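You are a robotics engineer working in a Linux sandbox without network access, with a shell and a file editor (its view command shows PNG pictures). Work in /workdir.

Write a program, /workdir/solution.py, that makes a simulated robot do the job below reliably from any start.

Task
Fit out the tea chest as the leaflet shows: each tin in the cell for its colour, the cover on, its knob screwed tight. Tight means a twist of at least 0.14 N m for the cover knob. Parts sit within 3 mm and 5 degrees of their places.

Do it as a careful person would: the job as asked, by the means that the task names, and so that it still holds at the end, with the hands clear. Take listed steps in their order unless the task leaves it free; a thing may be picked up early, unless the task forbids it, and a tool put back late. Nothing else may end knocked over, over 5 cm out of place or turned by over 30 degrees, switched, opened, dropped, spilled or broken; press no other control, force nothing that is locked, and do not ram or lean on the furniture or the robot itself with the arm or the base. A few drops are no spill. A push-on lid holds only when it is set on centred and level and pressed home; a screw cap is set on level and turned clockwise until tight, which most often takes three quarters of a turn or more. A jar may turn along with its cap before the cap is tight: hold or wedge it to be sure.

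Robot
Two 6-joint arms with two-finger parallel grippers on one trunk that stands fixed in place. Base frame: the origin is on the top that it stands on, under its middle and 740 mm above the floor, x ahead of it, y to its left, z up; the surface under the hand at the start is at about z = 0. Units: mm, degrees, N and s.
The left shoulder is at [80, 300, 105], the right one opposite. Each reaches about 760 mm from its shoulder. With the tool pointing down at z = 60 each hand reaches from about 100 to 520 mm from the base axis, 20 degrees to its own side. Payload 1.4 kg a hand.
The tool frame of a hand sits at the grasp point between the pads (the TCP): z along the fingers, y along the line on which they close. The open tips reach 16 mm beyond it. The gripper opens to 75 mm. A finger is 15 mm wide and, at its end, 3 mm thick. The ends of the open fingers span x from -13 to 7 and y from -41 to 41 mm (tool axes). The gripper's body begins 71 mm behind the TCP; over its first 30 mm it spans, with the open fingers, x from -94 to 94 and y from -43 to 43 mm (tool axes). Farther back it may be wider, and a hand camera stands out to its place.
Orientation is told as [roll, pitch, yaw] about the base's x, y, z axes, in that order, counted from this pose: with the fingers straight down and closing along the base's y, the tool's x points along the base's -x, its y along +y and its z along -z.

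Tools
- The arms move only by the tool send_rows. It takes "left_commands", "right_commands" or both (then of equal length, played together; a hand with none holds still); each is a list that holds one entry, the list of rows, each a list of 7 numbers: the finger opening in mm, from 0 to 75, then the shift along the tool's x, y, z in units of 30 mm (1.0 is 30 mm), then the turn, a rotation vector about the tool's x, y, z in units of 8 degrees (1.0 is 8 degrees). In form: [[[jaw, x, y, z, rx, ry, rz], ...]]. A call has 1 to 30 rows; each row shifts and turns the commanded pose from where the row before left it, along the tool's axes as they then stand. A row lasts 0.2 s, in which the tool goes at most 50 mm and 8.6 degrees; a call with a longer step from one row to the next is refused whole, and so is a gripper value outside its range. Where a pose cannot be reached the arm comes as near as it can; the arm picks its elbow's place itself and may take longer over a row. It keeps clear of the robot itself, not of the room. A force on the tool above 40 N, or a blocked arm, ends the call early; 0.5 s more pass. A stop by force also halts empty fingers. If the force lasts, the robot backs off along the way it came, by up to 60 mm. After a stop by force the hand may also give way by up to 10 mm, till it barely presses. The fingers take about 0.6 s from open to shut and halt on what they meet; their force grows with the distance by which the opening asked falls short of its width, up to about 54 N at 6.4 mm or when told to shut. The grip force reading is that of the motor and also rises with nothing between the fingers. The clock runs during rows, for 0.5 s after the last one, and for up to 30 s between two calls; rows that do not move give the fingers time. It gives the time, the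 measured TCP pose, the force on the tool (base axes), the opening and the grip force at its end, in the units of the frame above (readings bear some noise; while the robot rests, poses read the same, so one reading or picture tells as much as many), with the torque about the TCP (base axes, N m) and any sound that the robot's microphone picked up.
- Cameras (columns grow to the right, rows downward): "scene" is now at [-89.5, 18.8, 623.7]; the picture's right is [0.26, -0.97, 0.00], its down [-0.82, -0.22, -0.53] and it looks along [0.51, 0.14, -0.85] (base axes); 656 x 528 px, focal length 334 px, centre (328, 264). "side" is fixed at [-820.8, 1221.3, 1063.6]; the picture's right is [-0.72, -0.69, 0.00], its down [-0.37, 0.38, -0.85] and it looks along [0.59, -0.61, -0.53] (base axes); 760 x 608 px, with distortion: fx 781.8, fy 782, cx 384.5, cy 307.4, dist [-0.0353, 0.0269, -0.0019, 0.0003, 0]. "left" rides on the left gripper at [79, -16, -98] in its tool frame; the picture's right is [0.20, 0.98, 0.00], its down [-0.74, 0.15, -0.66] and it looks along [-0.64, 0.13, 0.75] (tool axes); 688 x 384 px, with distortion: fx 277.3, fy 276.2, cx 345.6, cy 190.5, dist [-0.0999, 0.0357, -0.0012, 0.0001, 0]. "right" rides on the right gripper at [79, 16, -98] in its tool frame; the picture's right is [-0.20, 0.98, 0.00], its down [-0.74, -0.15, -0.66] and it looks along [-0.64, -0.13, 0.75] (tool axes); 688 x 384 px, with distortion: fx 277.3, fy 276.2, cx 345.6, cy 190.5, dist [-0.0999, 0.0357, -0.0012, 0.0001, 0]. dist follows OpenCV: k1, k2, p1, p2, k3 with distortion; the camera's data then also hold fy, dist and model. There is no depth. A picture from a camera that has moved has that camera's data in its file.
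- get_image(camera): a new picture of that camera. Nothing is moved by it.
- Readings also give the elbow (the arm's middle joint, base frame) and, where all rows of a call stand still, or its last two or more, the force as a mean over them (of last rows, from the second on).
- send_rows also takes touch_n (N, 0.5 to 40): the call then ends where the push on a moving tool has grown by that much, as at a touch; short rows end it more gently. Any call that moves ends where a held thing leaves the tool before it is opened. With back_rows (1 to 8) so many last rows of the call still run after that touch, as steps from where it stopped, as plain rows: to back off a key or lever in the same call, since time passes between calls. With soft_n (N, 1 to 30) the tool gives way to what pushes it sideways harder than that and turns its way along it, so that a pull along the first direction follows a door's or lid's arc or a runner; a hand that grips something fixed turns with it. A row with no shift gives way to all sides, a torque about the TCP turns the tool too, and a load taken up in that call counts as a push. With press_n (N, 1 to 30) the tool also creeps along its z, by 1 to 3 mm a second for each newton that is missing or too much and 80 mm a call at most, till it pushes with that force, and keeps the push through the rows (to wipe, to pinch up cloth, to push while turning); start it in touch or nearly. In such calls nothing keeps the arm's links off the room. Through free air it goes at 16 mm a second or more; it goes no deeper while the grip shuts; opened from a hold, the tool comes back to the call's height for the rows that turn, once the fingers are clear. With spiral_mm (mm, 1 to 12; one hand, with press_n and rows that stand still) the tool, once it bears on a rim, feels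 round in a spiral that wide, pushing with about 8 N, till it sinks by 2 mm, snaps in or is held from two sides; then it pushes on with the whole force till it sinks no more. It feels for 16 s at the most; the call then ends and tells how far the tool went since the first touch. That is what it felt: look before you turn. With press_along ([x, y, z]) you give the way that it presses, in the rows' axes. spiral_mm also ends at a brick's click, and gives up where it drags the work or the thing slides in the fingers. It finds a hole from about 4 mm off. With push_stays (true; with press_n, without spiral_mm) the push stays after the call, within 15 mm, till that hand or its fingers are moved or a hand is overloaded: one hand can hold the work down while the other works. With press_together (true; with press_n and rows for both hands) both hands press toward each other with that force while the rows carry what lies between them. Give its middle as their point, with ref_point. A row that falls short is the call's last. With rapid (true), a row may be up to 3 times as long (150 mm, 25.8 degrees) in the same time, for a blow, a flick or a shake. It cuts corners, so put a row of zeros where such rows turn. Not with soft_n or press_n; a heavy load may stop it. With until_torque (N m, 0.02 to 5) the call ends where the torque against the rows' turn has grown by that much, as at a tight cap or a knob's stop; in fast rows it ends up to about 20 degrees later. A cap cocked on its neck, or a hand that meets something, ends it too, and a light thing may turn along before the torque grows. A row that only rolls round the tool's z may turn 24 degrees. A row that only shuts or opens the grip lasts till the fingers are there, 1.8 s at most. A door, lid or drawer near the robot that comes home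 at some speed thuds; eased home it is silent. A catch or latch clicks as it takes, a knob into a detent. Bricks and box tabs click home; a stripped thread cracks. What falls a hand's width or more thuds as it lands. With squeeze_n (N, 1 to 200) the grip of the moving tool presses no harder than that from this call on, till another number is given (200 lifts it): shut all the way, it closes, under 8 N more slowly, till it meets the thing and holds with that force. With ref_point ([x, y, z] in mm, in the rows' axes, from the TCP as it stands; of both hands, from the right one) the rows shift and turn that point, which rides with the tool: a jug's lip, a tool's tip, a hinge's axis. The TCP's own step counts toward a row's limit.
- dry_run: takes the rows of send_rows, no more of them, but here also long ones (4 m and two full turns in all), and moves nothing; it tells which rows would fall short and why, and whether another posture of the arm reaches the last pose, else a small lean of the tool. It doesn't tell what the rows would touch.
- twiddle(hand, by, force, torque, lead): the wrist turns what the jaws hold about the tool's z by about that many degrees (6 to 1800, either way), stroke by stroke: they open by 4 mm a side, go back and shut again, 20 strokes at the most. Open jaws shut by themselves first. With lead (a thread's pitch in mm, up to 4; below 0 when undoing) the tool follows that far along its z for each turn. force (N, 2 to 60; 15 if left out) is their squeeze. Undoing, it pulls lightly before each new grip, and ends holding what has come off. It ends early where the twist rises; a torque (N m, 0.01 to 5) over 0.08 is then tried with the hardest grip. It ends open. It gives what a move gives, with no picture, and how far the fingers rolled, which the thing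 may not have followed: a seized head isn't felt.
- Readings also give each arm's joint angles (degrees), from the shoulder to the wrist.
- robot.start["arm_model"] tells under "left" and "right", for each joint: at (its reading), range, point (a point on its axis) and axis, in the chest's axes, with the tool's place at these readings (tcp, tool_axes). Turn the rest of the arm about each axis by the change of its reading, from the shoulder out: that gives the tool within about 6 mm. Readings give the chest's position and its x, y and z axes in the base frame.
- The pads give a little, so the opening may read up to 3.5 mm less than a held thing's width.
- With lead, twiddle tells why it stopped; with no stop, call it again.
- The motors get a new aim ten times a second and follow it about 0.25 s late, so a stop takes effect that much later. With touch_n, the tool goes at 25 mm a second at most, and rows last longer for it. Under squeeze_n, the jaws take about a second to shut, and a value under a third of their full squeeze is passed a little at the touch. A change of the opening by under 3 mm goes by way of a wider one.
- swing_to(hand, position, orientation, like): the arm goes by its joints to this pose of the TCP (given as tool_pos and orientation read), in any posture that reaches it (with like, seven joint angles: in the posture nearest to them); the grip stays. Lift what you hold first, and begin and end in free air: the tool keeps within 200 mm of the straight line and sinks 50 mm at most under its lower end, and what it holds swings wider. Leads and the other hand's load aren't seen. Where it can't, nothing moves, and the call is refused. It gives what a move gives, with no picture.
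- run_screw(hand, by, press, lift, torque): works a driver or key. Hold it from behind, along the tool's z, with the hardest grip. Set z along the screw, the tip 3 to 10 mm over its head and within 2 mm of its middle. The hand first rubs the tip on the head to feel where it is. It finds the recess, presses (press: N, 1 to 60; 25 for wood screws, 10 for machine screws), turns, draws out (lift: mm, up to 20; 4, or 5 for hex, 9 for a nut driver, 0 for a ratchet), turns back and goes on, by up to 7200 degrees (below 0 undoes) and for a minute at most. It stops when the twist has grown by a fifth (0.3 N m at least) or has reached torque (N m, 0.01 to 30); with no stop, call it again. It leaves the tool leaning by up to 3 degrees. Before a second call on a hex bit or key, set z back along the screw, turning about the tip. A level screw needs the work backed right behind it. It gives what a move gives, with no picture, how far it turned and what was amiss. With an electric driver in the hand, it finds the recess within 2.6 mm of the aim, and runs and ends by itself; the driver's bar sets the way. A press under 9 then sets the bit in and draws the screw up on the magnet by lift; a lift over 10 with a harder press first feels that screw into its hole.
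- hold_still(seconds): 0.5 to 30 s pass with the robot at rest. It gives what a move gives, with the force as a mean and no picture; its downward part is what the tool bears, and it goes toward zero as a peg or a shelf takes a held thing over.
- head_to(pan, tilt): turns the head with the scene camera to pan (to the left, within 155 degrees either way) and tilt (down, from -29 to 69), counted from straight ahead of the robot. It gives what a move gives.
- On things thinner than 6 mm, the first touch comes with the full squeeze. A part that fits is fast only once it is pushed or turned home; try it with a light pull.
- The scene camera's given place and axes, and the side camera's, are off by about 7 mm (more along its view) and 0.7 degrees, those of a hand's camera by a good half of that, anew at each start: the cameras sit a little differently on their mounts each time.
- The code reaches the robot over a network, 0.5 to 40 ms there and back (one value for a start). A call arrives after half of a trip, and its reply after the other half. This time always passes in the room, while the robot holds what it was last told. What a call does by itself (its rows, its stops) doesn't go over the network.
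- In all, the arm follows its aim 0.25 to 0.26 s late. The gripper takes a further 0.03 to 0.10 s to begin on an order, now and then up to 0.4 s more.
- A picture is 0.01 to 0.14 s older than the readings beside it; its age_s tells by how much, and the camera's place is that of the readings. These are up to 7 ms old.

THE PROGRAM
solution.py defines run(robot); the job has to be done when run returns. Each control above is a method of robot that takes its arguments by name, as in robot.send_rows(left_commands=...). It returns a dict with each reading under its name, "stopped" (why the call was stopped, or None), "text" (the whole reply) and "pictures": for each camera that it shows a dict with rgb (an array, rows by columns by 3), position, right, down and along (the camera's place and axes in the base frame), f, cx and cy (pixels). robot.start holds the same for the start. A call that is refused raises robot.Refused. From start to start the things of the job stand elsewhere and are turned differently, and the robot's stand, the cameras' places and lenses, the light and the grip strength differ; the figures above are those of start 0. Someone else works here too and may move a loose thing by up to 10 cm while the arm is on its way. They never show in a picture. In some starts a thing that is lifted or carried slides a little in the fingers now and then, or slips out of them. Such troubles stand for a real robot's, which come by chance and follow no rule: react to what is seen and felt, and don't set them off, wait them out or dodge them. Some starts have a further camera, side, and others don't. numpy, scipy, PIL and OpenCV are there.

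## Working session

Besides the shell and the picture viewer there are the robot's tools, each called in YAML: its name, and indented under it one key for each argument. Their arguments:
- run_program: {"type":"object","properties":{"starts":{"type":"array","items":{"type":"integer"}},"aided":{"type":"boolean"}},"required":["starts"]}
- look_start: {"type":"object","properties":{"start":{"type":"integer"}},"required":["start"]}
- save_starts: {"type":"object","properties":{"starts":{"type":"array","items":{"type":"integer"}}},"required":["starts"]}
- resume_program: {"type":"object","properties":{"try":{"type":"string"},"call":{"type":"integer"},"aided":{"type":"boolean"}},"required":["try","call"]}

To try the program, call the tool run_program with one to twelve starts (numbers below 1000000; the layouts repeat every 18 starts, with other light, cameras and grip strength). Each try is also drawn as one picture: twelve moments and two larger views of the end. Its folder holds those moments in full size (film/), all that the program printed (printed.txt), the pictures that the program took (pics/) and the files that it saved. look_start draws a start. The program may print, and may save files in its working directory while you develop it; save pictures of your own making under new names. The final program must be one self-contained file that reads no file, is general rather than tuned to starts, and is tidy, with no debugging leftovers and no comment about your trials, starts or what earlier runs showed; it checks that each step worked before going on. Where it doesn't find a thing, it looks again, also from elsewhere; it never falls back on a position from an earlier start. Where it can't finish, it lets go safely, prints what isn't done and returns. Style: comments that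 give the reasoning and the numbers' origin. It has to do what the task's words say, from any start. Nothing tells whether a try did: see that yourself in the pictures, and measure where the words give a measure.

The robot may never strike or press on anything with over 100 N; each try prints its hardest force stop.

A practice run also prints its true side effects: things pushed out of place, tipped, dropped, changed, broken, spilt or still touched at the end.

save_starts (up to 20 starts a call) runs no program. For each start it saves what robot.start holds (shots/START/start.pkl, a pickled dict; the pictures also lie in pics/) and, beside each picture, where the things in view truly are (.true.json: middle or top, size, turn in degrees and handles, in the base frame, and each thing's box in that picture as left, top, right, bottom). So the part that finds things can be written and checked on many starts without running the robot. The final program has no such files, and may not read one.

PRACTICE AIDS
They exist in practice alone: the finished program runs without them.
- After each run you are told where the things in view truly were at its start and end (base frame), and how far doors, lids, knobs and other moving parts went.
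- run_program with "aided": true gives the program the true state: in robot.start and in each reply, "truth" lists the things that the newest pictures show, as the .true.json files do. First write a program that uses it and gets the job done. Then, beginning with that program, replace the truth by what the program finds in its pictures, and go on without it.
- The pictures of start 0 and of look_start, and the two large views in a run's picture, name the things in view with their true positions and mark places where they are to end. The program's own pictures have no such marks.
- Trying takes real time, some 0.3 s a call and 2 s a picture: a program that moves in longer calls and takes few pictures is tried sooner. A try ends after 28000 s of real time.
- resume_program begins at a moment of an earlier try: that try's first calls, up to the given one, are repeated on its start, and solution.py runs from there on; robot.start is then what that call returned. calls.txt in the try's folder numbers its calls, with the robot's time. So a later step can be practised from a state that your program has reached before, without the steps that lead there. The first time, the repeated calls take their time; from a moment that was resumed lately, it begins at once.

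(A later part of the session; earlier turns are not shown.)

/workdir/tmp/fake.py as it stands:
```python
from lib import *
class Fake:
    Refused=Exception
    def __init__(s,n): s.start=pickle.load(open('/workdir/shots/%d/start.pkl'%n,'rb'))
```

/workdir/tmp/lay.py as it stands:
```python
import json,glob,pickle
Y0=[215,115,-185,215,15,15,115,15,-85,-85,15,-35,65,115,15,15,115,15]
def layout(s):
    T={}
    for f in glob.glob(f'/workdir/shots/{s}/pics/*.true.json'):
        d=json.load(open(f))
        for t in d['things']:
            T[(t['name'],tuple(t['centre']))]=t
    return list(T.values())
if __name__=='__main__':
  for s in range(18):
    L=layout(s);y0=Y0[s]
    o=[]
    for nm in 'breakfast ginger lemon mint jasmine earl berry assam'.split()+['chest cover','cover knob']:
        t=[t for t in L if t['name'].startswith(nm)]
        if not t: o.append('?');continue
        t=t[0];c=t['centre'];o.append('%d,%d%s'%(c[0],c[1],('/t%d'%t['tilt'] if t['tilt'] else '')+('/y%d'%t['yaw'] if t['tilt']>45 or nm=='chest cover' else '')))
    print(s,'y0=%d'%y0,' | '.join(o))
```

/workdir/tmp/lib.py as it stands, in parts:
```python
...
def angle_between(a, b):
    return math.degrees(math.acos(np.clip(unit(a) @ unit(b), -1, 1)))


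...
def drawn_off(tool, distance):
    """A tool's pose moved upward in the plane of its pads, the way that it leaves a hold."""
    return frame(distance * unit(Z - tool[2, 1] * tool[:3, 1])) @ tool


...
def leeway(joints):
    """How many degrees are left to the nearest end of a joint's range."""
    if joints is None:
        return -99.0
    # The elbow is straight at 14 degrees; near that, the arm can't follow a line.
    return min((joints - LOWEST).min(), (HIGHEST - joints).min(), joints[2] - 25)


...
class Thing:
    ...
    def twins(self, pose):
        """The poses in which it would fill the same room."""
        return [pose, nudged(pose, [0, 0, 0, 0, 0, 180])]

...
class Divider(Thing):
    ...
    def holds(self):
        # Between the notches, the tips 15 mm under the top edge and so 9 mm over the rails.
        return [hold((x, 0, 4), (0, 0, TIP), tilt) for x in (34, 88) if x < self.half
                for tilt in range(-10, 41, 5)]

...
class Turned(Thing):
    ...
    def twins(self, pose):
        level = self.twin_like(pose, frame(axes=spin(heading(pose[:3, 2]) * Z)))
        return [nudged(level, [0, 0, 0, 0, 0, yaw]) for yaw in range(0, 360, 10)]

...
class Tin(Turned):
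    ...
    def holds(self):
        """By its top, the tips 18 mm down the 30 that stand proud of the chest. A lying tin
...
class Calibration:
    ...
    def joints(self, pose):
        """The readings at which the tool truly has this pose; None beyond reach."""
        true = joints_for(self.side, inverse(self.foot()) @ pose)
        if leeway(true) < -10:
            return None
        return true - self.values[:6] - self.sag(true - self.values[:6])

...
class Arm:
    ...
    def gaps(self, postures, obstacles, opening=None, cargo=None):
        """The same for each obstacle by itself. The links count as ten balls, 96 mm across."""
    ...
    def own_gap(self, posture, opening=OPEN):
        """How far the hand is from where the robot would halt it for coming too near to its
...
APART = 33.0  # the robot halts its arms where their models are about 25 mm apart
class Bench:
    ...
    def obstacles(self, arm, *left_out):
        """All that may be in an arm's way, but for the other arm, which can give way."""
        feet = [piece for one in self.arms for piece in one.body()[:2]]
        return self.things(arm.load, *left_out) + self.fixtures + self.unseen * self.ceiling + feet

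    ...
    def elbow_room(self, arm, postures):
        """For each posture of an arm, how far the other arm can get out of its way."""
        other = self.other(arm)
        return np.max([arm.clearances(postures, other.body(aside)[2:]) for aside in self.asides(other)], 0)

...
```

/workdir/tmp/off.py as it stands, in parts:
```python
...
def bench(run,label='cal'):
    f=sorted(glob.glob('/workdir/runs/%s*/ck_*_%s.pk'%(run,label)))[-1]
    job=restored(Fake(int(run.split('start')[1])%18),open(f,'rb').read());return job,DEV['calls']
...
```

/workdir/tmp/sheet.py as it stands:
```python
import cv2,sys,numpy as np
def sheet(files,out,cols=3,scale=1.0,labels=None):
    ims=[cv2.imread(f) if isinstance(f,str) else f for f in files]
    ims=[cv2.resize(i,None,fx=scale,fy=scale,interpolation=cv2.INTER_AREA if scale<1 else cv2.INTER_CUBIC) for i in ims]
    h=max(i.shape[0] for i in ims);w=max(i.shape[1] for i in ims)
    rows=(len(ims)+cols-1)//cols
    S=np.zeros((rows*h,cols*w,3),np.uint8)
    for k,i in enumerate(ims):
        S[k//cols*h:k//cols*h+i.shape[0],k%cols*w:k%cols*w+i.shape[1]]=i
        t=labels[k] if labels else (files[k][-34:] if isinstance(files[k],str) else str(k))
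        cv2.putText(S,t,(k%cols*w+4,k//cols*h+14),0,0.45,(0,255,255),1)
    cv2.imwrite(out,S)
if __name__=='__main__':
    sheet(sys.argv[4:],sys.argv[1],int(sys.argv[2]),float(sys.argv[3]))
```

run_program:
  starts: [148,158,161,146,152,149]
  aided: true

```text
start 148: the program ran to its end; ended at 1013 s after 704 calls; force stops 0; side effects: none; picture: runs/041_start148/film.png
truly, at the start (base frame, mm): long divider middle [478.0, 15.0, 27.0], turned -90.0 degrees; short divider middle [248.0, 315.0, 27.0], turned -90.0 degrees; short divider middle [293.0, 315.0, 27.0], turned -90.0 degrees; short divider middle [338.0, 315.0, 27.0], turned -90.0 degrees; breakfast tea tin middle [252.0, -454.0, 35.0], turned 116.0 degrees; ginger tea tin middle [248.0, -205.0, 43.0], turned -147.0 degrees; lemon tea tin middle [262.0, -359.0, 43.0], turned -37.0 degrees; mint tea tin middle [73.0, -116.0, 35.0], turned -175.0 degrees; jasmine tea tin middle [174.0, -160.0, 35.0], turned -28.0 degrees; earl grey tea tin middle [491.0, -151.0, 43.0], turned 75.0 degrees; berry tea tin middle [466.0, -349.0, 43.0], turned 16.0 degrees; assam tea tin middle [353.0, -267.0, 43.0], turned -106.0 degrees; chest cover middle [443.0, 307.0, 56.0], turned -90.0 degrees; cover knob middle [159.0, -116.0, 16.0], turned 15.0 degrees; prep board middle [363.0, 15.0, 11.0], turned -90.0 degrees; tea chest middle [338.0, 15.0, 33.0], turned -90.0 degrees
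truly, at the end (base frame, mm): long divider middle [338.0, 15.0, 37.0], turned -90.0 degrees; short divider middle [338.0, 71.0, 37.0], turned -180.0 degrees; short divider middle [338.0, -42.0, 37.0], turned 180.0 degrees; short divider middle [338.0, 15.0, 37.0], turned 180.0 degrees; breakfast tea tin middle [366.0, 99.0, 53.0], turned -135.0 degrees; ginger tea tin middle [366.0, 44.0, 53.0], turned -5.0 degrees; lemon tea tin middle [365.0, -14.0, 53.0], turned 80.0 degrees; mint tea tin middle [366.0, -70.0, 53.0], turned -155.0 degrees; jasmine tea tin middle [310.0, 99.0, 53.0], turned -140.0 degrees; earl grey tea tin middle [310.0, 43.0, 53.0], turned 102.0 degrees; berry tea tin middle [310.0, -13.0, 53.0], turned 142.0 degrees; assam tea tin middle [309.0, -69.0, 53.0], turned -147.0 degrees; chest cover middle [338.0, 14.0, 66.0], turned -91.0 degrees; cover knob middle [338.0, 14.0, 117.0], turned 51.0 degrees; tea chest middle [338.0, 15.0, 33.0], turned -90.0 degrees; prep board middle [363.0, 15.0, 11.0], turned -90.0 degrees

start 158: the program ran to its end; ended at 1113 s after 754 calls; force stops 0; side effects: none; picture: runs/041_start158/film.png
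truly, at the start (base frame, mm): long divider middle [478.0, 15.0, 27.0], turned -90.0 degrees; short divider middle [248.0, 315.0, 27.0], turned -90.0 degrees; short divider middle [293.0, 315.0, 27.0], turned -90.0 degrees; short divider middle [338.0, 315.0, 27.0], turned -90.0 degrees; breakfast tea tin middle [329.0, -492.0, 35.0], turned 65.0 degrees; ginger tea tin middle [183.0, -285.0, 39.0], turned -166.0 degrees; lemon tea tin middle [543.0, -273.0, 39.0], turned -152.0 degrees; mint tea tin middle [270.0, -303.0, 43.0], turned 112.0 degrees; jasmine tea tin middle [365.0, -241.0, 43.0], turned 116.0 degrees; earl grey tea tin middle [451.0, -346.0, 43.0], turned 18.0 degrees; berry tea tin middle [278.0, -210.0, 43.0], turned -9.0 degrees; assam tea tin middle [163.0, -177.0, 35.0], turned -180.0 degrees; chest cover middle [468.0, 403.0, 56.0], turned 108.0 degrees; cover knob middle [238.0, 218.0, 24.0], turned 115.0 degrees; prep board middle [363.0, 15.0, 11.0], turned -90.0 degrees; tea chest middle [338.0, 15.0, 33.0], turned -90.0 degrees
truly, at the end (base frame, mm): long divider middle [338.0, 15.0, 37.0], turned -90.0 degrees; short divider middle [338.0, -42.0, 37.0], turned 180.0 degrees; short divider middle [338.0, 15.0, 37.0], turned 0.0 degrees; short divider middle [338.0, 70.0, 37.0], turned 180.0 degrees; breakfast tea tin middle [365.0, 99.0, 53.0], turned 116.0 degrees; ginger tea tin middle [366.0, 42.0, 53.0], turned 153.0 degrees; lemon tea tin middle [364.0, -14.0, 53.0], turned -98.0 degrees; mint tea tin middle [365.0, -69.0, 53.0], turned 151.0 degrees; jasmine tea tin middle [309.0, 99.0, 53.0], turned 134.0 degrees; earl grey tea tin middle [310.0, 42.0, 53.0], turned 69.0 degrees; berry tea tin middle [311.0, -14.0, 53.0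], turned 17.0 degrees; assam tea tin middle [310.0, -69.0, 53.0], turned -145.0 degrees; chest cover middle [338.0, 14.0, 66.0], turned 89.0 degrees; cover knob middle [338.0, 14.0, 117.0], turned 47.0 degrees; tea chest middle [338.0, 15.0, 33.0], turned -90.0 degrees; prep board middle [363.0, 15.0, 11.0], turned -90.0 degrees
Setback in the step for the ginger tin: the ginger tin lies otherwise than it seemed.
Setback in the step for the ginger tin: the ginger tin lies otherwise than it seemed.

start 161: the program ran to its end; ended at 1246 s after 854 calls; force stops 0; side effects: none; picture: runs/041_start161/film.png
truly, at the start (base frame, mm): long divider middle [478.0, 15.0, 27.0], turned -90.0 degrees; short divider middle [248.0, 315.0, 27.0], turned -90.0 degrees; short divider middle [293.0, 315.0, 27.0], turned -90.0 degrees; short divider middle [338.0, 315.0, 27.0], turned -90.0 degrees; breakfast tea tin middle [177.0, -313.0, 39.0], turned -112.0 degrees; ginger tea tin middle [266.0, -327.0, 43.0], turned 31.0 degrees; lemon tea tin middle [347.0, -356.0, 43.0], turned -157.0 degrees; mint tea tin middle [332.0, -480.0, 35.0], turned -134.0 degrees; jasmine tea tin middle [128.0, -89.0, 35.0], turned -46.0 degrees; earl grey tea tin middle [440.0, -200.0, 43.0], turned -95.0 degrees; berry tea tin middle [213.0, -438.0, 39.0], turned 82.0 degrees; assam tea tin middle [482.0, -277.0, 43.0], turned 177.0 degrees; chest cover middle [500.0, 340.0, 56.0], turned -177.0 degrees; cover knob middle [414.0, 211.0, 24.0], turned 64.0 degrees; prep board middle [363.0, 15.0, 11.0], turned -90.0 degrees; tea chest middle [338.0, 15.0, 33.0], turned -90.0 degrees
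truly, at the end (base frame, mm): long divider middle [337.0, 15.0, 37.0], turned -90.0 degrees; short divider middle [337.0, 70.0, 37.0], turned 180.0 degrees; short divider middle [338.0, 14.0, 37.0], turned 0.0 degrees; short divider middle [337.0, -41.0, 37.0], turned 180.0 degrees; breakfast tea tin middle [366.0, 98.0, 53.0], turned 120.0 degrees; ginger tea tin middle [366.0, 43.0, 53.0], turned 140.0 degrees; lemon tea tin middle [366.0, -14.0, 53.0], turned 30.0 degrees; mint tea tin middle [365.0, -69.0, 53.0], turned -164.0 degrees; jasmine tea tin middle [309.0, 99.0, 53.0], turned 140.0 degrees; earl grey tea tin middle [310.0, 44.0, 53.0], turned -59.0 degrees; berry tea tin middle [310.0, -13.0, 53.0], turned -61.0 degrees; assam tea tin middle [309.0, -70.0, 53.0], turned -143.0 degrees; chest cover middle [338.0, 15.0, 66.0], turned 89.0 degrees; cover knob middle [338.0, 15.0, 117.0], turned 21.0 degrees; tea chest middle [338.0, 15.0, 33.0], turned -90.0 degrees; prep board middle [363.0, 15.0, 11.0], turned -90.0 degrees
Setback in the step for the short divider 2: the short divider 2 doesn't sit in the fingers as it did.
Setback in the step for the short divider 2: no hold brings the short divider 2 to its place.
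Setback in the step for the short divider 2: no hold brings the short divider 2 to its place.
Setback in the step for the short divider 3: the far end of the short divider 3 doesn't find its groove.
Setback in the step for the breakfast tin: the breakfast tin has slipped out of the fingers.
Setback in the step for the earl grey tin: the earl grey tin isn't where it was expected.

start 146: the program ran to its end; ended at 1130 s after 772 calls; force stops 0; side effects: none; picture: runs/041_start146/film.png
truly, at the start (base frame, mm): long divider middle [478.0, -185.0, 27.0], turned -90.0 degrees; short divider middle [248.0, 115.0, 27.0], turned -90.0 degrees; short divider middle [293.0, 115.0, 27.0], turned -90.0 degrees; short divider middle [338.0, 115.0, 27.0], turned -90.0 degrees; breakfast tea tin middle [427.0, -544.0, 43.0], turned 105.0 degrees; ginger tea tin middle [215.0, -332.0, 43.0], turned -119.0 degrees; lemon tea tin middle [153.0, -605.0, 24.0], turned 88.0 degrees; mint tea tin middle [315.0, -571.0, 43.0], turned 118.0 degrees; jasmine tea tin middle [515.0, -482.0, 43.0], turned -5.0 degrees; earl grey tea tin middle [155.0, -512.0, 24.0], turned 89.0 degrees; berry tea tin middle [257.0, -413.0, 43.0], turned 38.0 degrees; assam tea tin middle [415.0, -453.0, 43.0], turned -27.0 degrees; chest cover middle [443.0, 107.0, 56.0], turned -90.0 degrees; cover knob middle [86.0, -91.0, 16.0], turned 54.0 degrees; sugar pot lid middle [255.0, 567.0, 15.0], turned -90.0 degrees; tea chest middle [338.0, -185.0, 33.0], turned -90.0 degrees
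truly, at the end (base frame, mm): long divider middle [338.0, -185.0, 37.0], turned -90.0 degrees; short divider middle [338.0, -185.0, 37.0], turned 180.0 degrees; short divider middle [339.0, -130.0, 37.0], turned 180.0 degrees; short divider middle [339.0, -241.0, 37.0], turned 180.0 degrees; breakfast tea tin middle [367.0, -102.0, 53.0], turned -167.0 degrees; ginger tea tin middle [367.0, -158.0, 53.0], turned 5.0 degrees; lemon tea tin middle [367.0, -214.0, 53.0], turned -22.0 degrees; mint tea tin middle [365.0, -269.0, 53.0], turned 168.0 degrees; jasmine tea tin middle [312.0, -101.0, 53.0], turned 63.0 degrees; earl grey tea tin middle [310.0, -158.0, 53.0], turned -34.0 degrees; berry tea tin middle [310.0, -213.0, 53.0], turned 109.0 degrees; assam tea tin middle [309.0, -269.0, 53.0], turned -39.0 degrees; chest cover middle [338.0, -186.0, 66.0], turned -91.0 degrees; cover knob middle [338.0, -186.0, 117.0], turned 38.0 degrees; tea chest middle [338.0, -185.0, 33.0], turned -90.0 degrees; prep board middle [363.0, -185.0, 11.0], turned -90.0 degrees
Setback in the step for the long divider: the long divider doesn't go all the way down.
Setback in the step for the long divider: the long divider doesn't find its groove.

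start 152: the program ran to its end; ended at 1506 s after 997 calls; force stops 0; side effects: none; picture: runs/041_start152/film.png
truly, at the start (base frame, mm): long divider middle [478.0, -85.0, 27.0], turned -90.0 degrees; short divider middle [248.0, 215.0, 27.0], turned -90.0 degrees; short divider middle [293.0, 215.0, 27.0], turned -90.0 degrees; short divider middle [338.0, 215.0, 27.0], turned -90.0 degrees; breakfast tea tin middle [156.0, -296.0, 35.0], turned 164.0 degrees; ginger tea tin middle [461.0, -277.0, 43.0], turned -85.0 degrees; lemon tea tin middle [352.0, -374.0, 43.0], turned -53.0 degrees; mint tea tin middle [368.0, -567.0, 24.0], turned -180.0 degrees; jasmine tea tin middle [182.0, -94.0, 39.0], turned -121.0 degrees; earl grey tea tin middle [567.0, -400.0, 24.0], turned -93.0 degrees; berry tea tin middle [445.0, -487.0, 43.0], turned 173.0 degrees; assam tea tin middle [122.0, -195.0, 35.0], turned 104.0 degrees; chest cover middle [534.0, 248.0, 55.0], turned 4.0 degrees; cover knob middle [205.0, 108.0, 24.0], turned -156.0 degrees; prep board middle [363.0, -85.0, 11.0], turned -90.0 degrees; tea chest middle [338.0, -85.0, 33.0], turned -90.0 degrees
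truly, at the end (base frame, mm): long divider middle [338.0, -86.0, 37.0], turned -90.0 degrees; short divider middle [338.0, -86.0, 37.0], turned 0.0 degrees; short divider middle [338.0, -30.0, 37.0], turned 0.0 degrees; short divider middle [338.0, -142.0, 37.0], turned 0.0 degrees; breakfast tea tin middle [365.0, -3.0, 53.0], turned 114.0 degrees; ginger tea tin middle [366.0, -57.0, 53.0], turned 81.0 degrees; lemon tea tin middle [366.0, -114.0, 53.0], turned -15.0 degrees; mint tea tin middle [367.0, -171.0, 53.0], turned -24.0 degrees; jasmine tea tin middle [310.0, -2.0, 53.0], turned 36.0 degrees; earl grey tea tin middle [309.0, -58.0, 53.0], turned -83.0 degrees; berry tea tin middle [310.0, -115.0, 53.0], turned -39.0 degrees; assam tea tin middle [309.0, -170.0, 53.0], turned 136.0 degrees; chest cover middle [338.0, -86.0, 66.0], turned -90.0 degrees; cover knob middle [338.0, -86.0, 117.0], turned 160.0 degrees; tea chest middle [338.0, -86.0, 33.0], turned -90.0 degrees; prep board middle [363.0, -85.0, 11.0], turned -90.0 degrees
Setback in the step for the breakfast tin: the breakfast tin lies otherwise than it seemed.
Setback in the step for the mint tin: the mint tin doesn't sit in the fingers as it did.
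Setback in the step for the mint tin: the right arm doesn't come to its aim.
Setback in the step for the mint tin: the mint tin doesn't go into its cell.
Setback in the step for the cover: the cover has slipped out of the fingers.
Setback in the step for the cover: the cover has slipped out of the fingers.

start 149: the program ran to its end; ended at 1252 s after 779 calls; force stops 0; side effects: none; picture: runs/041_start149/film.png
truly, at the start (base frame, mm): long divider middle [478.0, 15.0, 27.0], turned -90.0 degrees; short divider middle [248.0, 315.0, 27.0], turned -90.0 degrees; short divider middle [293.0, 315.0, 27.0], turned -90.0 degrees; short divider middle [338.0, 315.0, 27.0], turned -90.0 degrees; breakfast tea tin middle [372.0, -159.0, 43.0], turned -110.0 degrees; ginger tea tin middle [211.0, -121.0, 43.0], turned 80.0 degrees; lemon tea tin middle [116.0, -191.0, 35.0], turned -79.0 degrees; mint tea tin middle [256.0, -260.0, 43.0], turned -163.0 degrees; jasmine tea tin middle [268.0, -469.0, 24.0], turned -176.0 degrees; earl grey tea tin middle [481.0, -293.0, 43.0], turned 93.0 degrees; berry tea tin middle [156.0, -290.0, 35.0], turned -123.0 degrees; assam tea tin middle [453.0, -366.0, 43.0], turned -68.0 degrees; chest cover middle [519.0, 369.0, 56.0], turned -35.0 degrees; cover knob middle [132.0, 262.0, 16.0], turned 150.0 degrees; prep board middle [363.0, 15.0, 11.0], turned -90.0 degrees; tea chest middle [338.0, 15.0, 33.0], turned -90.0 degrees
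truly, at the end (base frame, mm): long divider middle [338.0, 15.0, 37.0], turned -90.0 degrees; short divider middle [338.0, 15.0, 37.0], turned 180.0 degrees; short divider middle [338.0, 71.0, 37.0], turned 180.0 degrees; short divider middle [338.0, -41.0, 37.0], turned 180.0 degrees; breakfast tea tin middle [366.0, 99.0, 53.0], turned 147.0 degrees; ginger tea tin middle [366.0, 43.0, 53.0], turned 104.0 degrees; lemon tea tin middle [366.0, -11.0, 53.0], turned -180.0 degrees; mint tea tin middle [365.0, -69.0, 53.0], turned -76.0 degrees; jasmine tea tin middle [308.0, 98.0, 53.0], turned -87.0 degrees; earl grey tea tin middle [310.0, 44.0, 53.0], turned 100.0 degrees; berry tea tin middle [310.0, -13.0, 53.0], turned -130.0 degrees; assam tea tin middle [310.0, -69.0, 53.0], turned 78.0 degrees; chest cover middle [338.0, 14.0, 66.0], turned -90.0 degrees; cover knob middle [132.0, 262.0, 16.0], turned 150.0 degrees; tea chest middle [338.0, 15.0, 33.0], turned -90.0 degrees; prep board middle [363.0, 15.0, 11.0], turned -90.0 degrees
Setback in the step for the knob: the knob lies otherwise than it seemed.
Setback in the step for the knob: no hold brings the knob to its place.
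Setback in the step for the knob: the knob lies otherwise than it seemed.
Setback in the step for the knob: no hold brings the knob to its place.
Setback in the step for the knob: the knob lies otherwise than it seemed.
Setback in the step for the knob: no hold brings the knob to its place.
Setback in the step for the knob: the knob lies otherwise than it seemed.
Setback in the step for the knob: no hold brings the knob to its place.
Setback in the step for the knob: the knob lies otherwise than it seemed.
Setback in the step for the knob: no hold brings the knob to its place.
```

```bash
cd /workdir && ./sm 041
```

```text
== 041_start146: [770 1127] knob real
[198 290] SETBACK the long divider doesn't go all the way down [([343, -180, 57], 90, 11)]
[221 320] SETBACK the long divider doesn't find its groove [([328, -186, 83], -90, 8)]
== 041_start148: [702 1010] knob real
== 041_start149: [684 941] cover real
[689 973] SETBACK the knob lies otherwise than it seemed [([132, 262, 16], 150, 180)]
[690 976] SETBACK no hold brings the knob to its place [([132, 262, 16], 150, 180)]
[710 1042] SETBACK the knob lies otherwise than it seemed [([132, 262, 16], 150, 180)]
[711 1044] SETBACK no hold brings the knob to its place [([132, 262, 16], 150, 180)]
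[731 1108] SETBACK the knob lies otherwise than it seemed [([132, 262, 16], 150, 180)]
[732 1110] SETBACK no hold brings the knob to its place [([132, 262, 16], 150, 180)]
[753 1172] SETBACK the knob lies otherwise than it seemed [([132, 262, 16], 150, 180)]
[754 1174] SETBACK no hold brings the knob to its place [([132, 262, 16], 150, 180)]
[775 1242] SETBACK the knob lies otherwise than it seemed [([132, 262, 16], 150, 180)]
[776 1245] SETBACK no hold brings the knob to its place [([132, 262, 16], 150, 180)]
[776 1245] NOT DONE no hold brings the knob to its place
== 041_start152: [995 1503] knob real
[312 431] SETBACK the breakfast tin lies otherwise than it seemed [([156, -296, 35], 164, 0)]
[488 682] SETBACK the mint tin doesn't sit in the fingers as it did [([365, -170, 104], -12, 1)]
[513 713] SETBACK the right arm doesn't come to its aim [([363, -168, 63], 17, 12)]
[533 743] SETBACK the mint tin doesn't go into its cell [([384, -174, 93], 19, 13)]
[782 1127] REPLY send_rows stopped in row 3 (left hand): the held thing left the tool {'stopped in row 3 (left hand)': 'the held thing left the tool; 
[782 1127] SETBACK the cover has slipped out of the fingers [([534, 247, 55], 4, 3)]
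[817 1171] REPLY send_rows stopped in row 3 (left hand): the held thing left the tool {'stopped in row 3 (left hand)': 'the held thing left the tool; 
[817 1171] SETBACK the cover has slipped out of the fingers [([535, 247, 55], 4, 3)]
== 041_start158: [752 1109] knob real
[364 508] SETBACK the ginger tin lies otherwise than it seemed [([182, -285, 39], -167, 13)]
[370 522] SETBACK the ginger tin lies otherwise than it seemed [([182, -285, 39], -167, 13)]
== 041_start161: [852 1243] knob real
[222 321] confirm short divider 1 False [0. 0. 0. 0. 0. 0.]
[246 349] SETBACK the short divider 2 doesn't sit in the fingers as it did [([337, 71, 37], 180, 0), ([354, 14, 98], 180, 9), ([338, 315, 27], -90, 0)
[249 352] SETBACK no hold brings the short divider 2 to its place [([337, 71, 37], 180, 0), ([354, 15, 143], 180, 9), ([338, 315, 27], -90, 0)]
[251 353] SETBACK no hold brings the short divider 2 to its place [([337, 71, 37], 180, 0), ([354, 15, 143], 180, 9), ([338, 315, 27], -90, 0)]
[357 484] SETBACK the far end of the short divider 3 doesn't find its groove [([337, 71, 37], 180, 0), ([338, 14, 37], 0, 0), ([341, -48, 76], 180, 2)
[404 538] REPLY send_rows stopped in row 5 (right hand): the held thing left the tool {'stopped in row 5 (right hand)': 'the held thing left the tool;
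[404 538] SETBACK the breakfast tin has slipped out of the fingers [([174, -316, 35], -124, 0)]
[592 806] TRUTH moved earl grey tea tin [440, -200, 43] [443, -195, 43] -95 1
[593 808] TRUTH moved earl grey tea tin [443, -195, 43] [474, -152, 43] -90 0
[596 810] SETBACK the earl grey tin isn't where it was expected [([474, -152, 43], -90, 0)]
```

```bash
cd /workdir && cat > rg <<'EOF'
#!/bin/bash
# rg RUN from to [width]
awk -F'[][ ]' -v a=$2 -v b=$3 '$2>=a && $2<=b' /workdir/runs/$1/log.txt | sed 's/  */ /g; s/\[ /[/g' | cut -c1-${4:-200}
EOF
chmod +x rg; grep -a "knob" runs/041_start149/log.txt | head -12 | sed 's/  */ /g' | cut -c1-160; ./rg 041_start149 684 735 | grep -v borne; echo; ./rg 038_start95 686 760 | grep -v "borne\|settled" | head -30; ./pv 041_start149 689 710
```

```text
[146 199] borne knob [143. 272. 16.] 0 [22 32 14 11] [0.87 0.87 0.65 0.63] [0.42 1. 0.62 0.47] [1 1 1 1] -> 0.58
[146 199] borne knob [139. 272. 16.] 180 [22 17 32 14] [0.85 0.71 0.64 0.63] [0.95 1. 1. 1. ] [1 1 1 1] -> 0.89
[146 199] borne knob [139. 272. 15.] 90 [22 32 17 14] [0.86 0.79 0.78 0.64] [0.47 0.5 0.89 1. ] [1 1 1 1] -> 0.63
[146 199] spot knob ('0.89', array([139., 274., 16.]), array([-0.02, 0.01, -1. ]))
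[684 941] plan knob 4 52.8 left (array([364., 511., 16.]), array([ 0., 0., -1.])) tilt 160 [ 4. 0. -20.] [ 7. -9. 141. 67. 84. 15.] [-51. 20. 107. 52. 70. 87.]
[689 973] refit knob [-2. -0.7 0.1 -0.6 0.7 0. ] 31 merit 1.00 share 1.00 exposed 0.52 lines 0 [1. 1. 1. 0.7]
[689 973] SETBACK the knob lies otherwise than it seemed [([132.0, 262.0, 16.0], 150.0, 180)]
[690 976] plan knob 0 inf
[690 976] SETBACK no hold brings the knob to its place [([132.0, 262.0, 16.0], 150.0, 180)]
[704 1002] borne knob [143. 268. 16.] 0 [2 1 0] [0.92 0.87 0.75] [1. 0.55 0.5 ] [1 1 1] -> 0.62
[704 1002] borne knob [139. 272. 16.] 180 [2 1 0] [0.88 0.84 0.73] [1. 1. 1.] [1 1 1] -> 0.89
[704 1002] borne knob [139. 272. 15.] 90 [2 1 0] [0.9 0.85 0.74] [0.61 1. 0.76] [1 1 1] -> 0.71
[684 941] chest [0.57 0.42 -0.6 0.19 -0.08 -0.05] 117 0.82 [0.13 0.09 0.09 0.07 0.09 0.05]
[684 941] refit cover [-0.7 -1. 0.1 -0.3 0.1 -0.1] 42 merit 0.47 share 0.78 exposed 0.24 lines 0 [0.78]
[684 941] CHECKPOINT cover real 1122 cpu 211 mem 378
[684 941] plan knob 4 52.8 left (array([364., 511., 16.]), array([0., 0., -1.])) tilt 160 [4. 0. -20.] [7. -9. 141. 67. 84. 15.] [-51. 20. 107. 52. 70. 87.]
[689 973] refit knob [-2. -0.7 0.1 -0.6 0.7 0. ] 31 merit 1.00 share 1.00 exposed 0.52 lines 0 [1. 1. 1. 0.7]
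[689 973] SETBACK the knob lies otherwise than it seemed [([132.0, 262.0, 16.0], 150.0, 180)]
[690 976] CHECKPOINT recover real 1171 cpu 238 mem 378
[690 976] plan knob 0 inf
[690 976] SETBACK no hold brings the knob to its place [([132.0, 262.0, 16.0], 150.0, 180)]
[691 982] CHECKPOINT recover real 1177 cpu 241 mem 378
[704 1002] spot knob ('0.89', array([139., 274., 16.]), array([-0.01, 0.03, -1. ]))
[704 1002] plan knob 3 64.8 left (array([364., 511., 16.]), array([0., 0., -1.])) tilt 155 [5. 0. -20.] [5. -5. 140. 68. 84. 15.] [-54. 21. 108. 51. 65. 85.]
[710 1042] refit knob [-1.2 0.2 -0.2 -1.5 -0.2 -0. ] 37 merit 1.00 share 1.00 exposed 0.66 lines 0 [1. 1. 1. 0.69]
[710 1042] SETBACK the knob lies otherwise than it seemed [([132.0, 262.0, 16.0], 150.0, 180)]
[711 1044] CHECKPOINT recover real 1259 cpu 284 mem 378
[711 1044] plan knob 0 inf
[711 1044] SETBACK no hold brings the knob to its place [([132.0, 262.0, 16.0], 150.0, 180)]
[712 1050] CHECKPOINT recover real 1266 cpu 288 mem 378
[725 1067] spot knob ('0.87', array([139., 274., 16.]), array([-0.01, 0.02, -1. ]))
[725 1067] plan knob 2 71.5 left (array([364., 511., 16.]), array([0., 0., -1.])) tilt 160 [4. 0. -20.] [7. -10. 142. 67. 84. 15.] [-18. 21. 106. 53. 110. -89.]
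[731 1108] refit knob [-1.6 -0.2 0.1 -1.1 0.1 0. ] 31 merit 1.00 share 1.00 exposed 0.52 lines 0 [1. 1. 1. 0.71]
[731 1108] SETBACK the knob lies otherwise than it seemed [([132.0, 262.0, 16.0], 150.0, 180)]
[732 1110] CHECKPOINT recover real 1341 cpu 324 mem 378
[732 1110] plan knob 0 inf
[732 1110] SETBACK no hold brings the knob to its place [([132.0, 262.0, 16.0], 150.0, 180)]
[733 1115] CHECKPOINT recover real 1347 cpu 326 mem 378

[688 1013] chest [-0.29 -0.47 -0.31 0.32 -0.12 -0.14] 122 0.79 [0.12 0.12 0.12 0.07 0.08 0.05]
[688 1013] refit cover [0.2 -0.8 -0.6 -0.5 -0.2 -0. ] 45 merit 0.50 share 0.80 exposed 0.25 lines 0 [0.8]
[688 1013] CHECKPOINT cover real 1001 cpu 256 mem 379
[688 1013] plan knob 3 57.2 left (array([373., 507., 16.]), array([0., 0., -1.])) tilt 150 [5. 0. -20.] [2. 0. 139. 69. 82. 14.] [-55. 26. 104. 52. 60. 83.]
[693 1049] refit knob [-0.9 -0.3 -0.6 -0.7 0.2 0. ] 44 merit 1.00 share 1.00 exposed 0.79 lines 0 [1. 1. 1. 0.82]
[693 1049] SETBACK the knob lies otherwise than it seemed [([132.0, 262.0, 16.0], 150.0, 180)]
[694 1051] CHECKPOINT recover real 1050 cpu 288 mem 379
[694 1051] plan knob 1 66.9 left (array([373., 507., 16.]), array([0., 0., -1.])) tilt 150 [5. 0. -20.] [4. 0. 139. 69. 82. 12.] [-55. 26. 104. 52. 60. 83.]
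[699 1084] refit knob [0.2 0.2 0.2 -0.1 -0. -0. ] 45 merit 1.00 share 1.00 exposed 0.78 lines 0 [1. 1. 1. 0.81]
[699 1084] SETBACK the knob lies otherwise than it seemed [([132.0, 262.0, 16.0], 150.0, 180)]
[700 1087] CHECKPOINT recover real 1094 cpu 318 mem 379
[700 1087] plan knob 2 80.9 left (array([373., 507., 16.]), array([0., 0., -1.])) tilt 145 [6. 0. -19.] [0. 5. 138. 70. 81. 12.] [-57. 21. 114. 41. 55. 93.]
[705 1121] refit knob [-0. 0. -0.5 -0.2 -0.2 -0. ] 41 merit 1.00 share 1.00 exposed 0.89 lines 0 [1. 1. 1. 1.]
[705 1121] neighbours True
[708 1125] at hold [1.5 0.1 -0.1 -0. 0.3 -0.1] 44.0
[711 1128] gripped 16.9 [0.2 -0.2 -0.1 0. 0.2 -0. ]
[712 1129] CHECKPOINT held knob real 1145 cpu 352 mem 379
[716 1137] load knob [0.71 0.42 0.14 -0.03 0.08 -0. ] 14 1.00 True w 16.7
[716 1137] neighbours True
[717 1138] lower 52.1 [1.07 0.65 1.19]
[718 1139] lower 40.3 [1.17 1.08 1.49]
[719 1140] lower 28.5 [1.11 1.44 0.49]
[720 1141] lower 16.6 [0.92 1.02 0.59]
[721 1142] lower 4.8 [0.9 0.97 -0.11]
[722 1142] lower -7.0 [2.77 1.45 8.03]
[725 1146] plan knob 20 39.0 left (array([153., 53., 15.]), array([-0.1 , -0.99, 0. ])) tilt 135 [8. 0. -18.] [-59. 36. 97. 59. 46. 68.] [55. -28. 157. 12. 62. -32.]
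[730 1180] refit knob [-0.9 -1.8 1.2 1.2 0.7 -0. ] 58 merit 1.00 share 1.00 exposed 1.00 lines 0 [1. 1. 1. 1.]
[730 1180] neighbours True
[735 1185] at hold [-0.3 -1. -0.1 0.3 -0.2 0.2] 44.0
[736 1187] gripped 15.8 [1.3 0.1 0.4 0. 0.7 -0.2]
```

View /workdir/tmp/a.png

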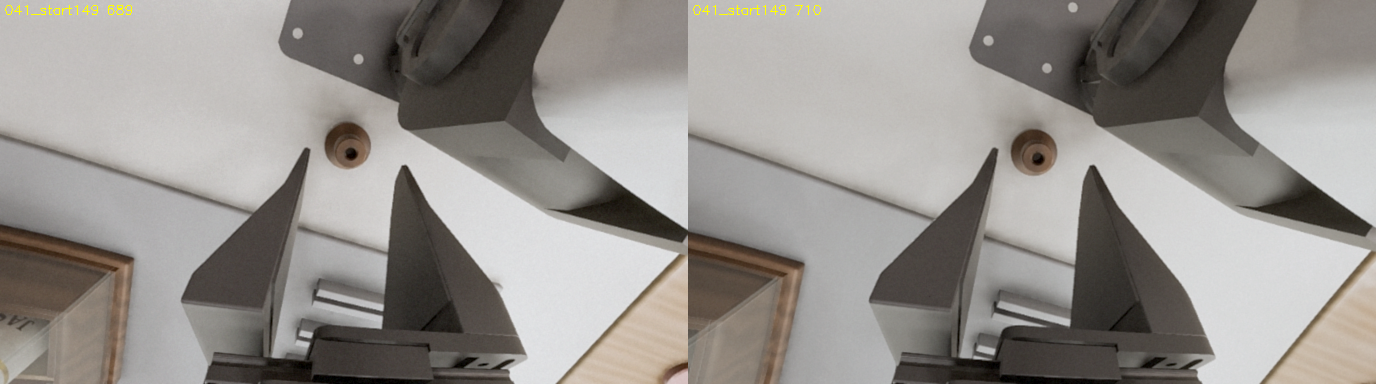

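```bash
cd /workdir/tmp && cat > q2.py <<'EOF'
from off import *
job,n=bench('041_start149','recover')
k=job.knob;print(k.place,[a.calibration.values[6:9] for a in job.arms],job.ceiling)
job.mishaps=[]
for arm in job.arms:
    rows=[]
    for hn,h in enumerate(k.holds()):
        for tw in k.twins(k.pose):
            tool=tw@h
            if tool[2,2]>-0.45: continue
            low=arm.calibration.joints(tool);high=arm.calibration.joints(drawn_off(tool,38))
            if min(leeway(low),leeway(high))<0: continue
            own=min(arm.own_gap(low,48),arm.own_gap(high,48))
            if own<-8: continue
            ob=job.obstacles(arm,k);g=arm.gaps([low],ob,48)[:,0]
            er=job.elbow_room(arm,[low])[0]-APART-10
            rows.append((min(own-3,g.min(),er,leeway(low)-3,leeway(high)-3),round(angle_between(h[:3,2],Z)*np.sign(h[0,2])),low.round(),'lee %.0f %.0f own %.1f %.1f'%(leeway(low),leeway(high),arm.own_gap(low,48),arm.own_gap(high,48)),ob[g.argmin()].name,'%.1f'%g.min(),'elbow %.1f'%er))
    rows.sort(key=lambda r:-r[0]);print(arm.name,len(rows))
    for r in rows[:9]: print('  %.1f'%r[0],*r[1:])
EOF
OMP_NUM_THREADS=1 python3 q2.py; cd ..; ./rg 041_start161 200 300 | grep -v "borne\|settled\|CHECKP" | head -60
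```

```text
[137.38 273.97  15.91] [array([13.09, 11.7 , -1.22]), array([ 5.83, 13.89, -0.12])] False
left 44
  -1.2 -35 [ -1.   5. 138.  70.  80.  12.] lee 18 8 own 4.9 3.5 arm -1.2 elbow 363.5
  -1.2 -30 [ -0.  -1. 140.  69.  81.  14.] lee 19 9 own 6.7 1.8 arm -1.1 elbow 356.6
  -1.2 -40 [ -2.  11. 136.  71.  80.  10.] lee 17 7 own 3.5 4.6 arm -1.2 elbow 371.7
  -2.3 -20 [  8. -11. 142.  67.  84.  13.] lee 21 10 own 0.7 2.9 arm 1.0 elbow 351.8
  -3.2 -15 [ 10. -17. 144.  67.  85.  15.] lee 21 11 own 1.5 0.2 arm -3.2 elbow 353.1
  -3.7 -25 [  1.  -6. 141.  68.  82.  15.] lee 20 10 own 8.4 -0.7 arm -1.0 elbow 351.4
  -3.8 -40 [ -9.   9. 138.  70.  78.  13.] lee 18 8 own 10.0 0.7 arm -3.8 elbow 376.4
  -3.9 -25 [  7.  -5. 140.  68.  83.  12.] lee 20 10 own -0.9 1.0 arm 2.6 elbow 352.7
  -4.7 -35 [ -8.   4. 140.  69.  79.  15.] lee 19 8 own 11.6 -1.7 arm -3.8 elbow 365.4
right 31
  -9.4 -50 [ 66.  63.  51.  55.  39. 106.] lee 12 12 own 2.8 10.2 cover -9.4 elbow -3.9
  -14.9 -45 [ 67.  62.  48.  59.  44. 106.] lee 12 12 own 2.5 10.3 board -6.0 elbow -14.9
  -17.4 -55 [ 66.  63.  54.  50.  34. 106.] lee 12 12 own 3.1 10.1 worktop -17.4 elbow 5.1
  -17.8 60 [ 70.  58.  50.  50.  30. -64.] lee 25 17 own 0.8 7.3 worktop -17.8 elbow -16.2
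  -17.9 60 [ 71.  47.  72.  25.  35. -47.] lee 33 33 own -2.0 4.4 worktop -17.9 elbow -12.5
  -18.0 60 [ 72.  41.  85.   7.  43. -33.] lee 41 41 own -4.2 2.5 worktop -18.0 elbow -14.5
  -20.8 55 [ 71.  59.  45.  56.  35. -65.] lee 20 8 own 0.3 7.5 worktop -6.1 elbow -20.8
  -21.5 60 [ 74.  37.  94.  -4.  52. -23.] lee 50 50 own -6.1 1.9 worktop -18.0 elbow -21.5
  -22.6 55 [ 72.  49.  66.  33.  40. -49.] lee 38 35 own -2.4 4.5 worktop -6.1 elbow -22.6
[207 304] rub [1.11 -0.45 1.4 ] [-0.3 1.4 32. 2.3 1.3 56.6]
[213 312] swing [1.4 0.2 31.5 1.5 0.6 26.3]
[217 316] down [0.6 0.6 -0.7 0.6 1.3 0. ]
[222 321] chest [-0.42 -0.47 -0.27 -0.13 -0.03 -0.03] 236 0.93 [0.06 0.06 0.07 0.07 0.09 0.04]
[222 321] refit short divider 1 [-0. 3.9 -0.4 -0.3 -0. -0.1] 15 merit 0.13 share 1.00 exposed 0.14 lines 0 [1.]
[222 321] confirm short divider 1 False [0. 0. 0. 0. 0. 0.]
[226 325] chest [-0.43 -0.47 -0.52 -0.02 -0.54 0.17] 293 0.95 [0.07 0.07 0.13 0.08 0.1 0.04]
[226 325] refit short divider 1 [0. -0.3 -0.1 0. 0. -0. ] 31 merit 0.38 share 1.00 exposed 0.30 lines 0 [1.]
[226 325] plan short divider 2 9 3.6 left home tilt 5 [35. 0. 20.] [-2. -8. 129. 57. 95. 89.] [47. 25. 88. 61. 93. 48.]
[231 331] refit short divider 2 [8.7 0.3 0.1 -0.9 0.3 0.1] 84 merit 0.81 share 0.81 exposed 1.00 lines 0 [0.81]
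[234 333] refit short divider 2 [-1.4 -0.3 0.2 -1. 0.2 0. ] 78 merit 0.75 share 0.75 exposed 1.00 lines 0 [0.75]
[234 333] neighbours True cov 0.36 0.62 kno 0.00 0.00
[237 336] neighbours False kno 0.20 0.34
[239 339] at hold [0.9 -0.7 -0.5 -0.2 0.1 0. ] 28.0
[240 340] gripped 2.9 [0.1 -0.2 0.5 0.2 -0.1 0.1]
[246 349] load short divider 2 [-1.93 0.84 -1.45 0.07 -2.13 0.19] 14 0.52 True w 2.9
[246 349] load short divider 2 [-4.61 0.41 -8.19 0.16 -5.39 0.05] 13 0.50 True w 2.9
[246 349] load short divider 2 [-2.42 0.6 -1.28 0.06 0.8 0.13] 14 0.50 True w 2.9
[246 349] load short divider 2 [-4.86 0.24 -24.2 0.05 -32.98 0.03] 17 0.77 True w 2.9
[246 349] load short divider 2 [-2.68 0.25 13.16 0.11 22.45 0.02] 11 0.44 True w 2.9
[246 349] load short divider 2 [18.29 -0.16 -27.38 -0.04 -56.82 0.18] 26 0.68 True w 2.9
[246 349] load short divider 2 [5.59 0.09 27.67 0.07 57.01 -0. ] 17 0.81 True w 2.9
[246 349] SETBACK the short divider 2 doesn't sit in the fingers as it did [([337.0, 71.0, 37.0], 180.0, 0), ([354.0, 14.0, 98.0], 180.0, 9), ([338.0, 315.0, 27.0], -90.0, 0)]
[249 352] load short divider 2 [-0.57 -0.22 0.61 0.03 -1. -0.04] 14 0.67 True w 2.9
[249 352] load short divider 2 [-2.26 -0. 5.33 0.06 2.48 0.03] 18 0.82 True w 2.9
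[249 352] plan short divider 2 1 inf
[249 352] SETBACK no hold brings the short divider 2 to its place [([337.0, 71.0, 37.0], 180.0, 0), ([354.0, 15.0, 143.0], 180.0, 9), ([338.0, 315.0, 27.0], -90.0, 0)]
[251 353] load short divider 2 [-0.04 -0.02 0.22 0.03 0.09 0.02] 16 0.76 True w 2.9
[251 353] load short divider 2 [12.72 -0.08 14.47 -0.12 23.32 0.02] 21 0.64 True w 2.9
[251 353] plan short divider 2 1 inf
[251 353] SETBACK no hold brings the short divider 2 to its place [([337.0, 71.0, 37.0], 180.0, 0), ([354.0, 15.0, 143.0], 180.0, 9), ([338.0, 315.0, 27.0], -90.0, 0)]
[254 358] lower 52.9 [-1.52 -0.46 -0.2 ]
[255 359] lower 40.9 [-0.92 -0.21 0.5 ]
[256 360] lower 28.9 [-0.1 -0.34 0.29]
[257 361] lower 16.9 [-0.43 -0.1 3.91]
[259 365] lower 5.0 [0.91 -1.61 -1.05]
[260 366] lower -7.0 [1.1 -1.54 6.42]
[275 383] spot short divider 2 ('0.79', array([285., 310., 26.]), array([0. , 0.01, 1. ]))
[275 383] plan short divider 2 9 11.8 left home tilt 15 [38. 0. 19.] [-14. -5. 126. 61. 75. -104.] [51. 18. 97. 52. 101. 51.]
[280 389] refit short divider 2 [-1.8 -1.2 -0.5 -0.2 -0.4 -0.1] 72 merit 0.96 share 0.96 exposed 0.72 lines 0 [0.96]
[280 389] neighbours True cov 0.65 0.90 kno 0.00 0.00
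[283 391] neighbours False kno 1.00 1.00
[285 394] at hold [-0.2 -0.6 0.3 -0.1 -0.1 -0.1] 28.0
[286 395] gripped 2.9 [0.5 0. 0.4 -0. -0. -0.1]
[292 404] load short divider 2 [1.24 -0.39 1.53 0. -0.11 -0.12] 22 0.73 True w 2.9
[292 404] load short divider 2 [2.4 -0.17 3.52 -0.1 0.75 -0.08] 22 0.73 True w 2.9
[292 404] chest [1.16 1.32 -0.21 0.1 0.03 -0.21] 221 0.93 [0.07 0.07 0.05 0.05 0.07 0.05]
[298 412] rub [1.28 0.53 1.35] [-0.5 1.3 32.5 2.2 0.3 57.5]
```

```bash
cd /workdir && ./rg 041_start146 160 250 150 | grep -v "borne\|settled\|CHECKP\|spot\|neighb" | head -32; echo; ./rg 041_start152 440 560 150 | grep -v "borne\|settled\|CHECKP\|neighb\|lower" | head -60; ./pv 041_start161 246 041_start146 175 041_start152 488 516
```

```text
[163 243] refit long divider [6.1 0. -0.8 2.2 -0.6 -0.5] 134 merit 0.87 share 0.87 exposed 0.87 lines 0 [0.87]
[166 245] refit long divider [-1.2 -0.3 -0. 0.1 -0. 0.1] 133 merit 0.83 share 0.83 exposed 0.90 lines 0 [0.83]
[171 250] at hold [0.1 -0.2 -2.2 0.1 -0.1 0.1] 28.0
[173 252] gripped 3.0 [-0.1 0. 1.3 -0. 0. 0.1]
[179 263] load long divider [-0. 0.17 -0.83 0.22 1.13 0.11] 39 0.85 True w 3.0
[179 263] chest [-0.92 0.3 -1.09 0.11 0.21 0.16] 141 1.00 [0.06 0.09 0.14 0.08 0.17 0.05]
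[185 270] rub [2.8 1.99 3.92] [-0.4 3.9 29.6 1. 2.9 54.9]
[191 278] swing [1. 4.5 33.7 1. 4.8 32.7]
[198 290] down [2.5 4.8 17.2 2.8 7.8 6.2]
[198 290] SETBACK the long divider doesn't go all the way down [([343.0, -180.0, 57.0], 90.0, 11)]
[201 293] load long divider [-0.03 0.36 1.25 0.12 9.9 -0.29] 41 0.85 True w 3.0
[201 293] plan long divider 1 1.8 right home tilt 16 [28. -0. 26.] [27. 13. 95. 77. 98. -61.] [10. 7. 116. 56. 73. 102.]
[206 302] load long divider [-0. 0.14 0.31 0.07 1.38 0.05] 40 0.83 True w 3.0
[206 302] chest [-0.43 0.04 -1.05 0.21 0.16 -0.14] 139 1.00 [0.07 0.07 0.15 0.1 0.2 0.05]
[215 312] rub [1.01 -0.6 4.79] [2.8 4.8 28.9 4. 5.2 52.3]
[218 316] rub [6.26 -0.63 7.21] [2.6 7.2 29.6 3.8 7.6 53.1]
[221 320] rub [10.35 -0.61 10.15] [2.8 10.2 29. 4. 11.1 53. ]
[221 320] SETBACK the long divider doesn't find its groove [([328.0, -186.0, 83.0], -90.0, 8)]
[224 322] load long divider [-0. 0.03 0.56 -0.05 0.62 -0.02] 40 0.82 True w 3.0
[224 322] plan long divider 1 2.0 right home tilt 18 [27. -0. 26.] [15. 3. 101. 76. 78. 106.] [9. 7. 117. 55. 71. 101.]
[229 326] load long divider [0. -0. -0.55 0.08 0.03 0.09] 41 0.84 True w 3.0
[229 326] chest [0.15 -0.06 -0.71 0.22 0.15 -0.03] 139 1.00 [0.07 0.06 0.14 0.1 0.2 0.04]
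[236 334] rub [1.43 -0.26 1.3 ] [4. 1.3 30.5 5.2 1.9 54. ]
[242 342] swing [6.7 0.6 30.5 6.8 0.6 23.8]
[246 346] down [6. 0.1 -1.4 6.1 0.1 -7.1]

[440 588] load lemon tin [0.17 -0.02 0.67 0.01 0.06 -0. ] 101 0.94 True w 46.8
[440 588] chest [0.01 -0.41 -0.22 0.01 0.16 0.08] 175 0.95 [0.06 0.08 0.15 0.07 0.08 0.05]
[442 590] tin [-0.11 0.61 26.27]
[445 593] tin [0.84 0.09 0.48]
[450 598] chest [0.34 0.02 -0.77 0.01 0.2 -0.14] 190 0.96 [0.06 0.07 0.12 0.06 0.06 0.04]
[450 598] refit lemon tin [-0.5 -0.3 -0.4 0.2 0.5 -0. ] 108 merit 0.94 share 0.94 exposed 0.86 lines 20 [0.94]
[450 598] plan mint tin 22 23.1 right (array([181., -573., 24.]), array([-0.98, -0.21, 0. ])) tilt 90 [5. 0. 0.] [-44. 40. 73. 68. 91. 44.] [-75. 10. 
[455 633] refit mint tin [-1.1 -0.7 0.9 -0. -0.6 -0. ] 89 merit 0.87 share 0.87 exposed 1.00 lines 7 [0.9 0.87 0.76 0.79]
[457 636] at hold [-0.1 0.1 -1.4 0. 0. 0.1] 70.0
[458 638] gripped 46.8 [0.1 -0.7 1.8 0. 0. -0. ]
[463 646] load mint tin [1.47 -0.01 -0.05 0.53 2.17 -0. ] 62 0.89 True w 46.8
[472 655] plan mint tin 45 14.8 right home tilt 45 [1. 0. 27.] [-88. 14. 117. 59. 46. -104.] [-3. 13. 120. 48. 45. 90.]
[477 666] refit mint tin [-0.3 -1.4 -0.3 0.7 -0.5 0. ] 115 merit 0.89 share 0.89 exposed 1.00 lines 17 [0.9 0.89 0.86 0.88]
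[479 669] at hold [-1.6 0.5 -0.6 -0.1 -0.3 0.1] 66.25
[482 672] gripped 46.5 [0.6 0.1 0.1 -0. -0. -0.1]
[488 682] load mint tin [-0.68 -0.09 0. 0.11 0.99 -0. ] 44 0.66 True w 46.5
[488 682] load mint tin [-0.08 -0.34 -0.27 -0.39 -0.04 0.01] 59 0.66 True w 46.5
[488 682] load mint tin [-0.68 -0.22 0.05 -0.09 0.96 0. ] 47 0.69 True w 46.5
[488 682] load mint tin [9.09 3.12 1.08 5.67 -16.67 0.92] 91 0.86 True w 46.5
[488 682] SETBACK the mint tin doesn't sit in the fingers as it did [([365.0, -170.0, 104.0], -12.0, 1)]
[491 684] load mint tin [-2.79 0.55 -1.52 1.19 4.65 -0.03] 51 0.77 True w 46.5
[491 684] load mint tin [-1.14 0.62 -0.71 1.15 1.94 -0.05] 51 0.84 True w 46.5
[491 684] plan mint tin 1 10.0 right home tilt 33 [-0. -0. 29.] [-3. 7. 104. 70. 45. 90.] [2. 24. 98. 68. 57. 60.]
[496 690] load mint tin [0. 0.33 0.49 0.49 0.18 0. ] 50 0.76 True w 46.5
[496 690] load mint tin [-7.83 -1.42 2.79 -2.73 14.2 0.03] 48 0.74 True w 46.5
[496 690] chest [-1.3 -0.41 0.28 0.01 0.37 0.22] 192 0.87 [0.06 0.08 0.17 0.09 0.08 0.05]
[499 693] tin [-2.14 5.12 33.86]
[500 696] tin [-2.69 5.7 33.78]
[501 698] tin [-4.38 2.99 34.91]
[502 700] tin [3.9 3.63 36.22]
[503 703] tin [-9.64 5.33 30.45]
[513 713] SETBACK the right arm doesn't come to its aim [([363.0, -168.0, 63.0], 17.0, 12)]
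[516 715] load mint tin [0.74 0.71 0.58 1.22 -1.29 0. ] 55 0.81 True w 46.5
[516 715] plan mint tin 1 11.2 right home tilt 33 [-0. -0. 28.] [2. 21. 91. 81. 55. 60.] [2. 23. 99. 68. 58. 59.]
[521 720] load mint tin [-0.22 -0.42 -0. -0.7 0.23 0.01] 47 0.76 True w 46.5
[521 720] load mint tin [-9.1 -1.65 2.18 -3.02 16.34 -0.05] 56 0.80 True w 46.5
[521 720] chest [0.73 -0.34 -0.46 0.02 0.34 0.09] 181 0.85 [0.06 0.09 0.19 0.11 0.08 0.05]
[525 724] tin [1.85 2.51 36.01]
[526 726] tin [-1.88 7.51 35.23]
[527 729] tin [-1.27 -1.65 37.48]
[528 731] tin [4.28 7.58 36.62]
[529 733] tin [-5.6 4.78 34.01]
[530 736] tin [1.72 -3.57 38.73]
[531 738] tin [3.77 13.97 36.94]
[532 740] tin [-10.32 -0.03 36.52]
[533 743] SETBACK the mint tin doesn't go into its cell [([384.0, -174.0, 93.0], 19.0, 13)]
[557 775] spot mint tin ('0.83', array([180., -571., 24.]), array([-0.98, -0.19, 0. ]))
[557 775] plan mint tin 45 17.0 right home tilt 55 [1. 0. 22.] [-96. 20. 118. 53. 57. 70.] [4. 1. 126. 31. 39. -61.]
```

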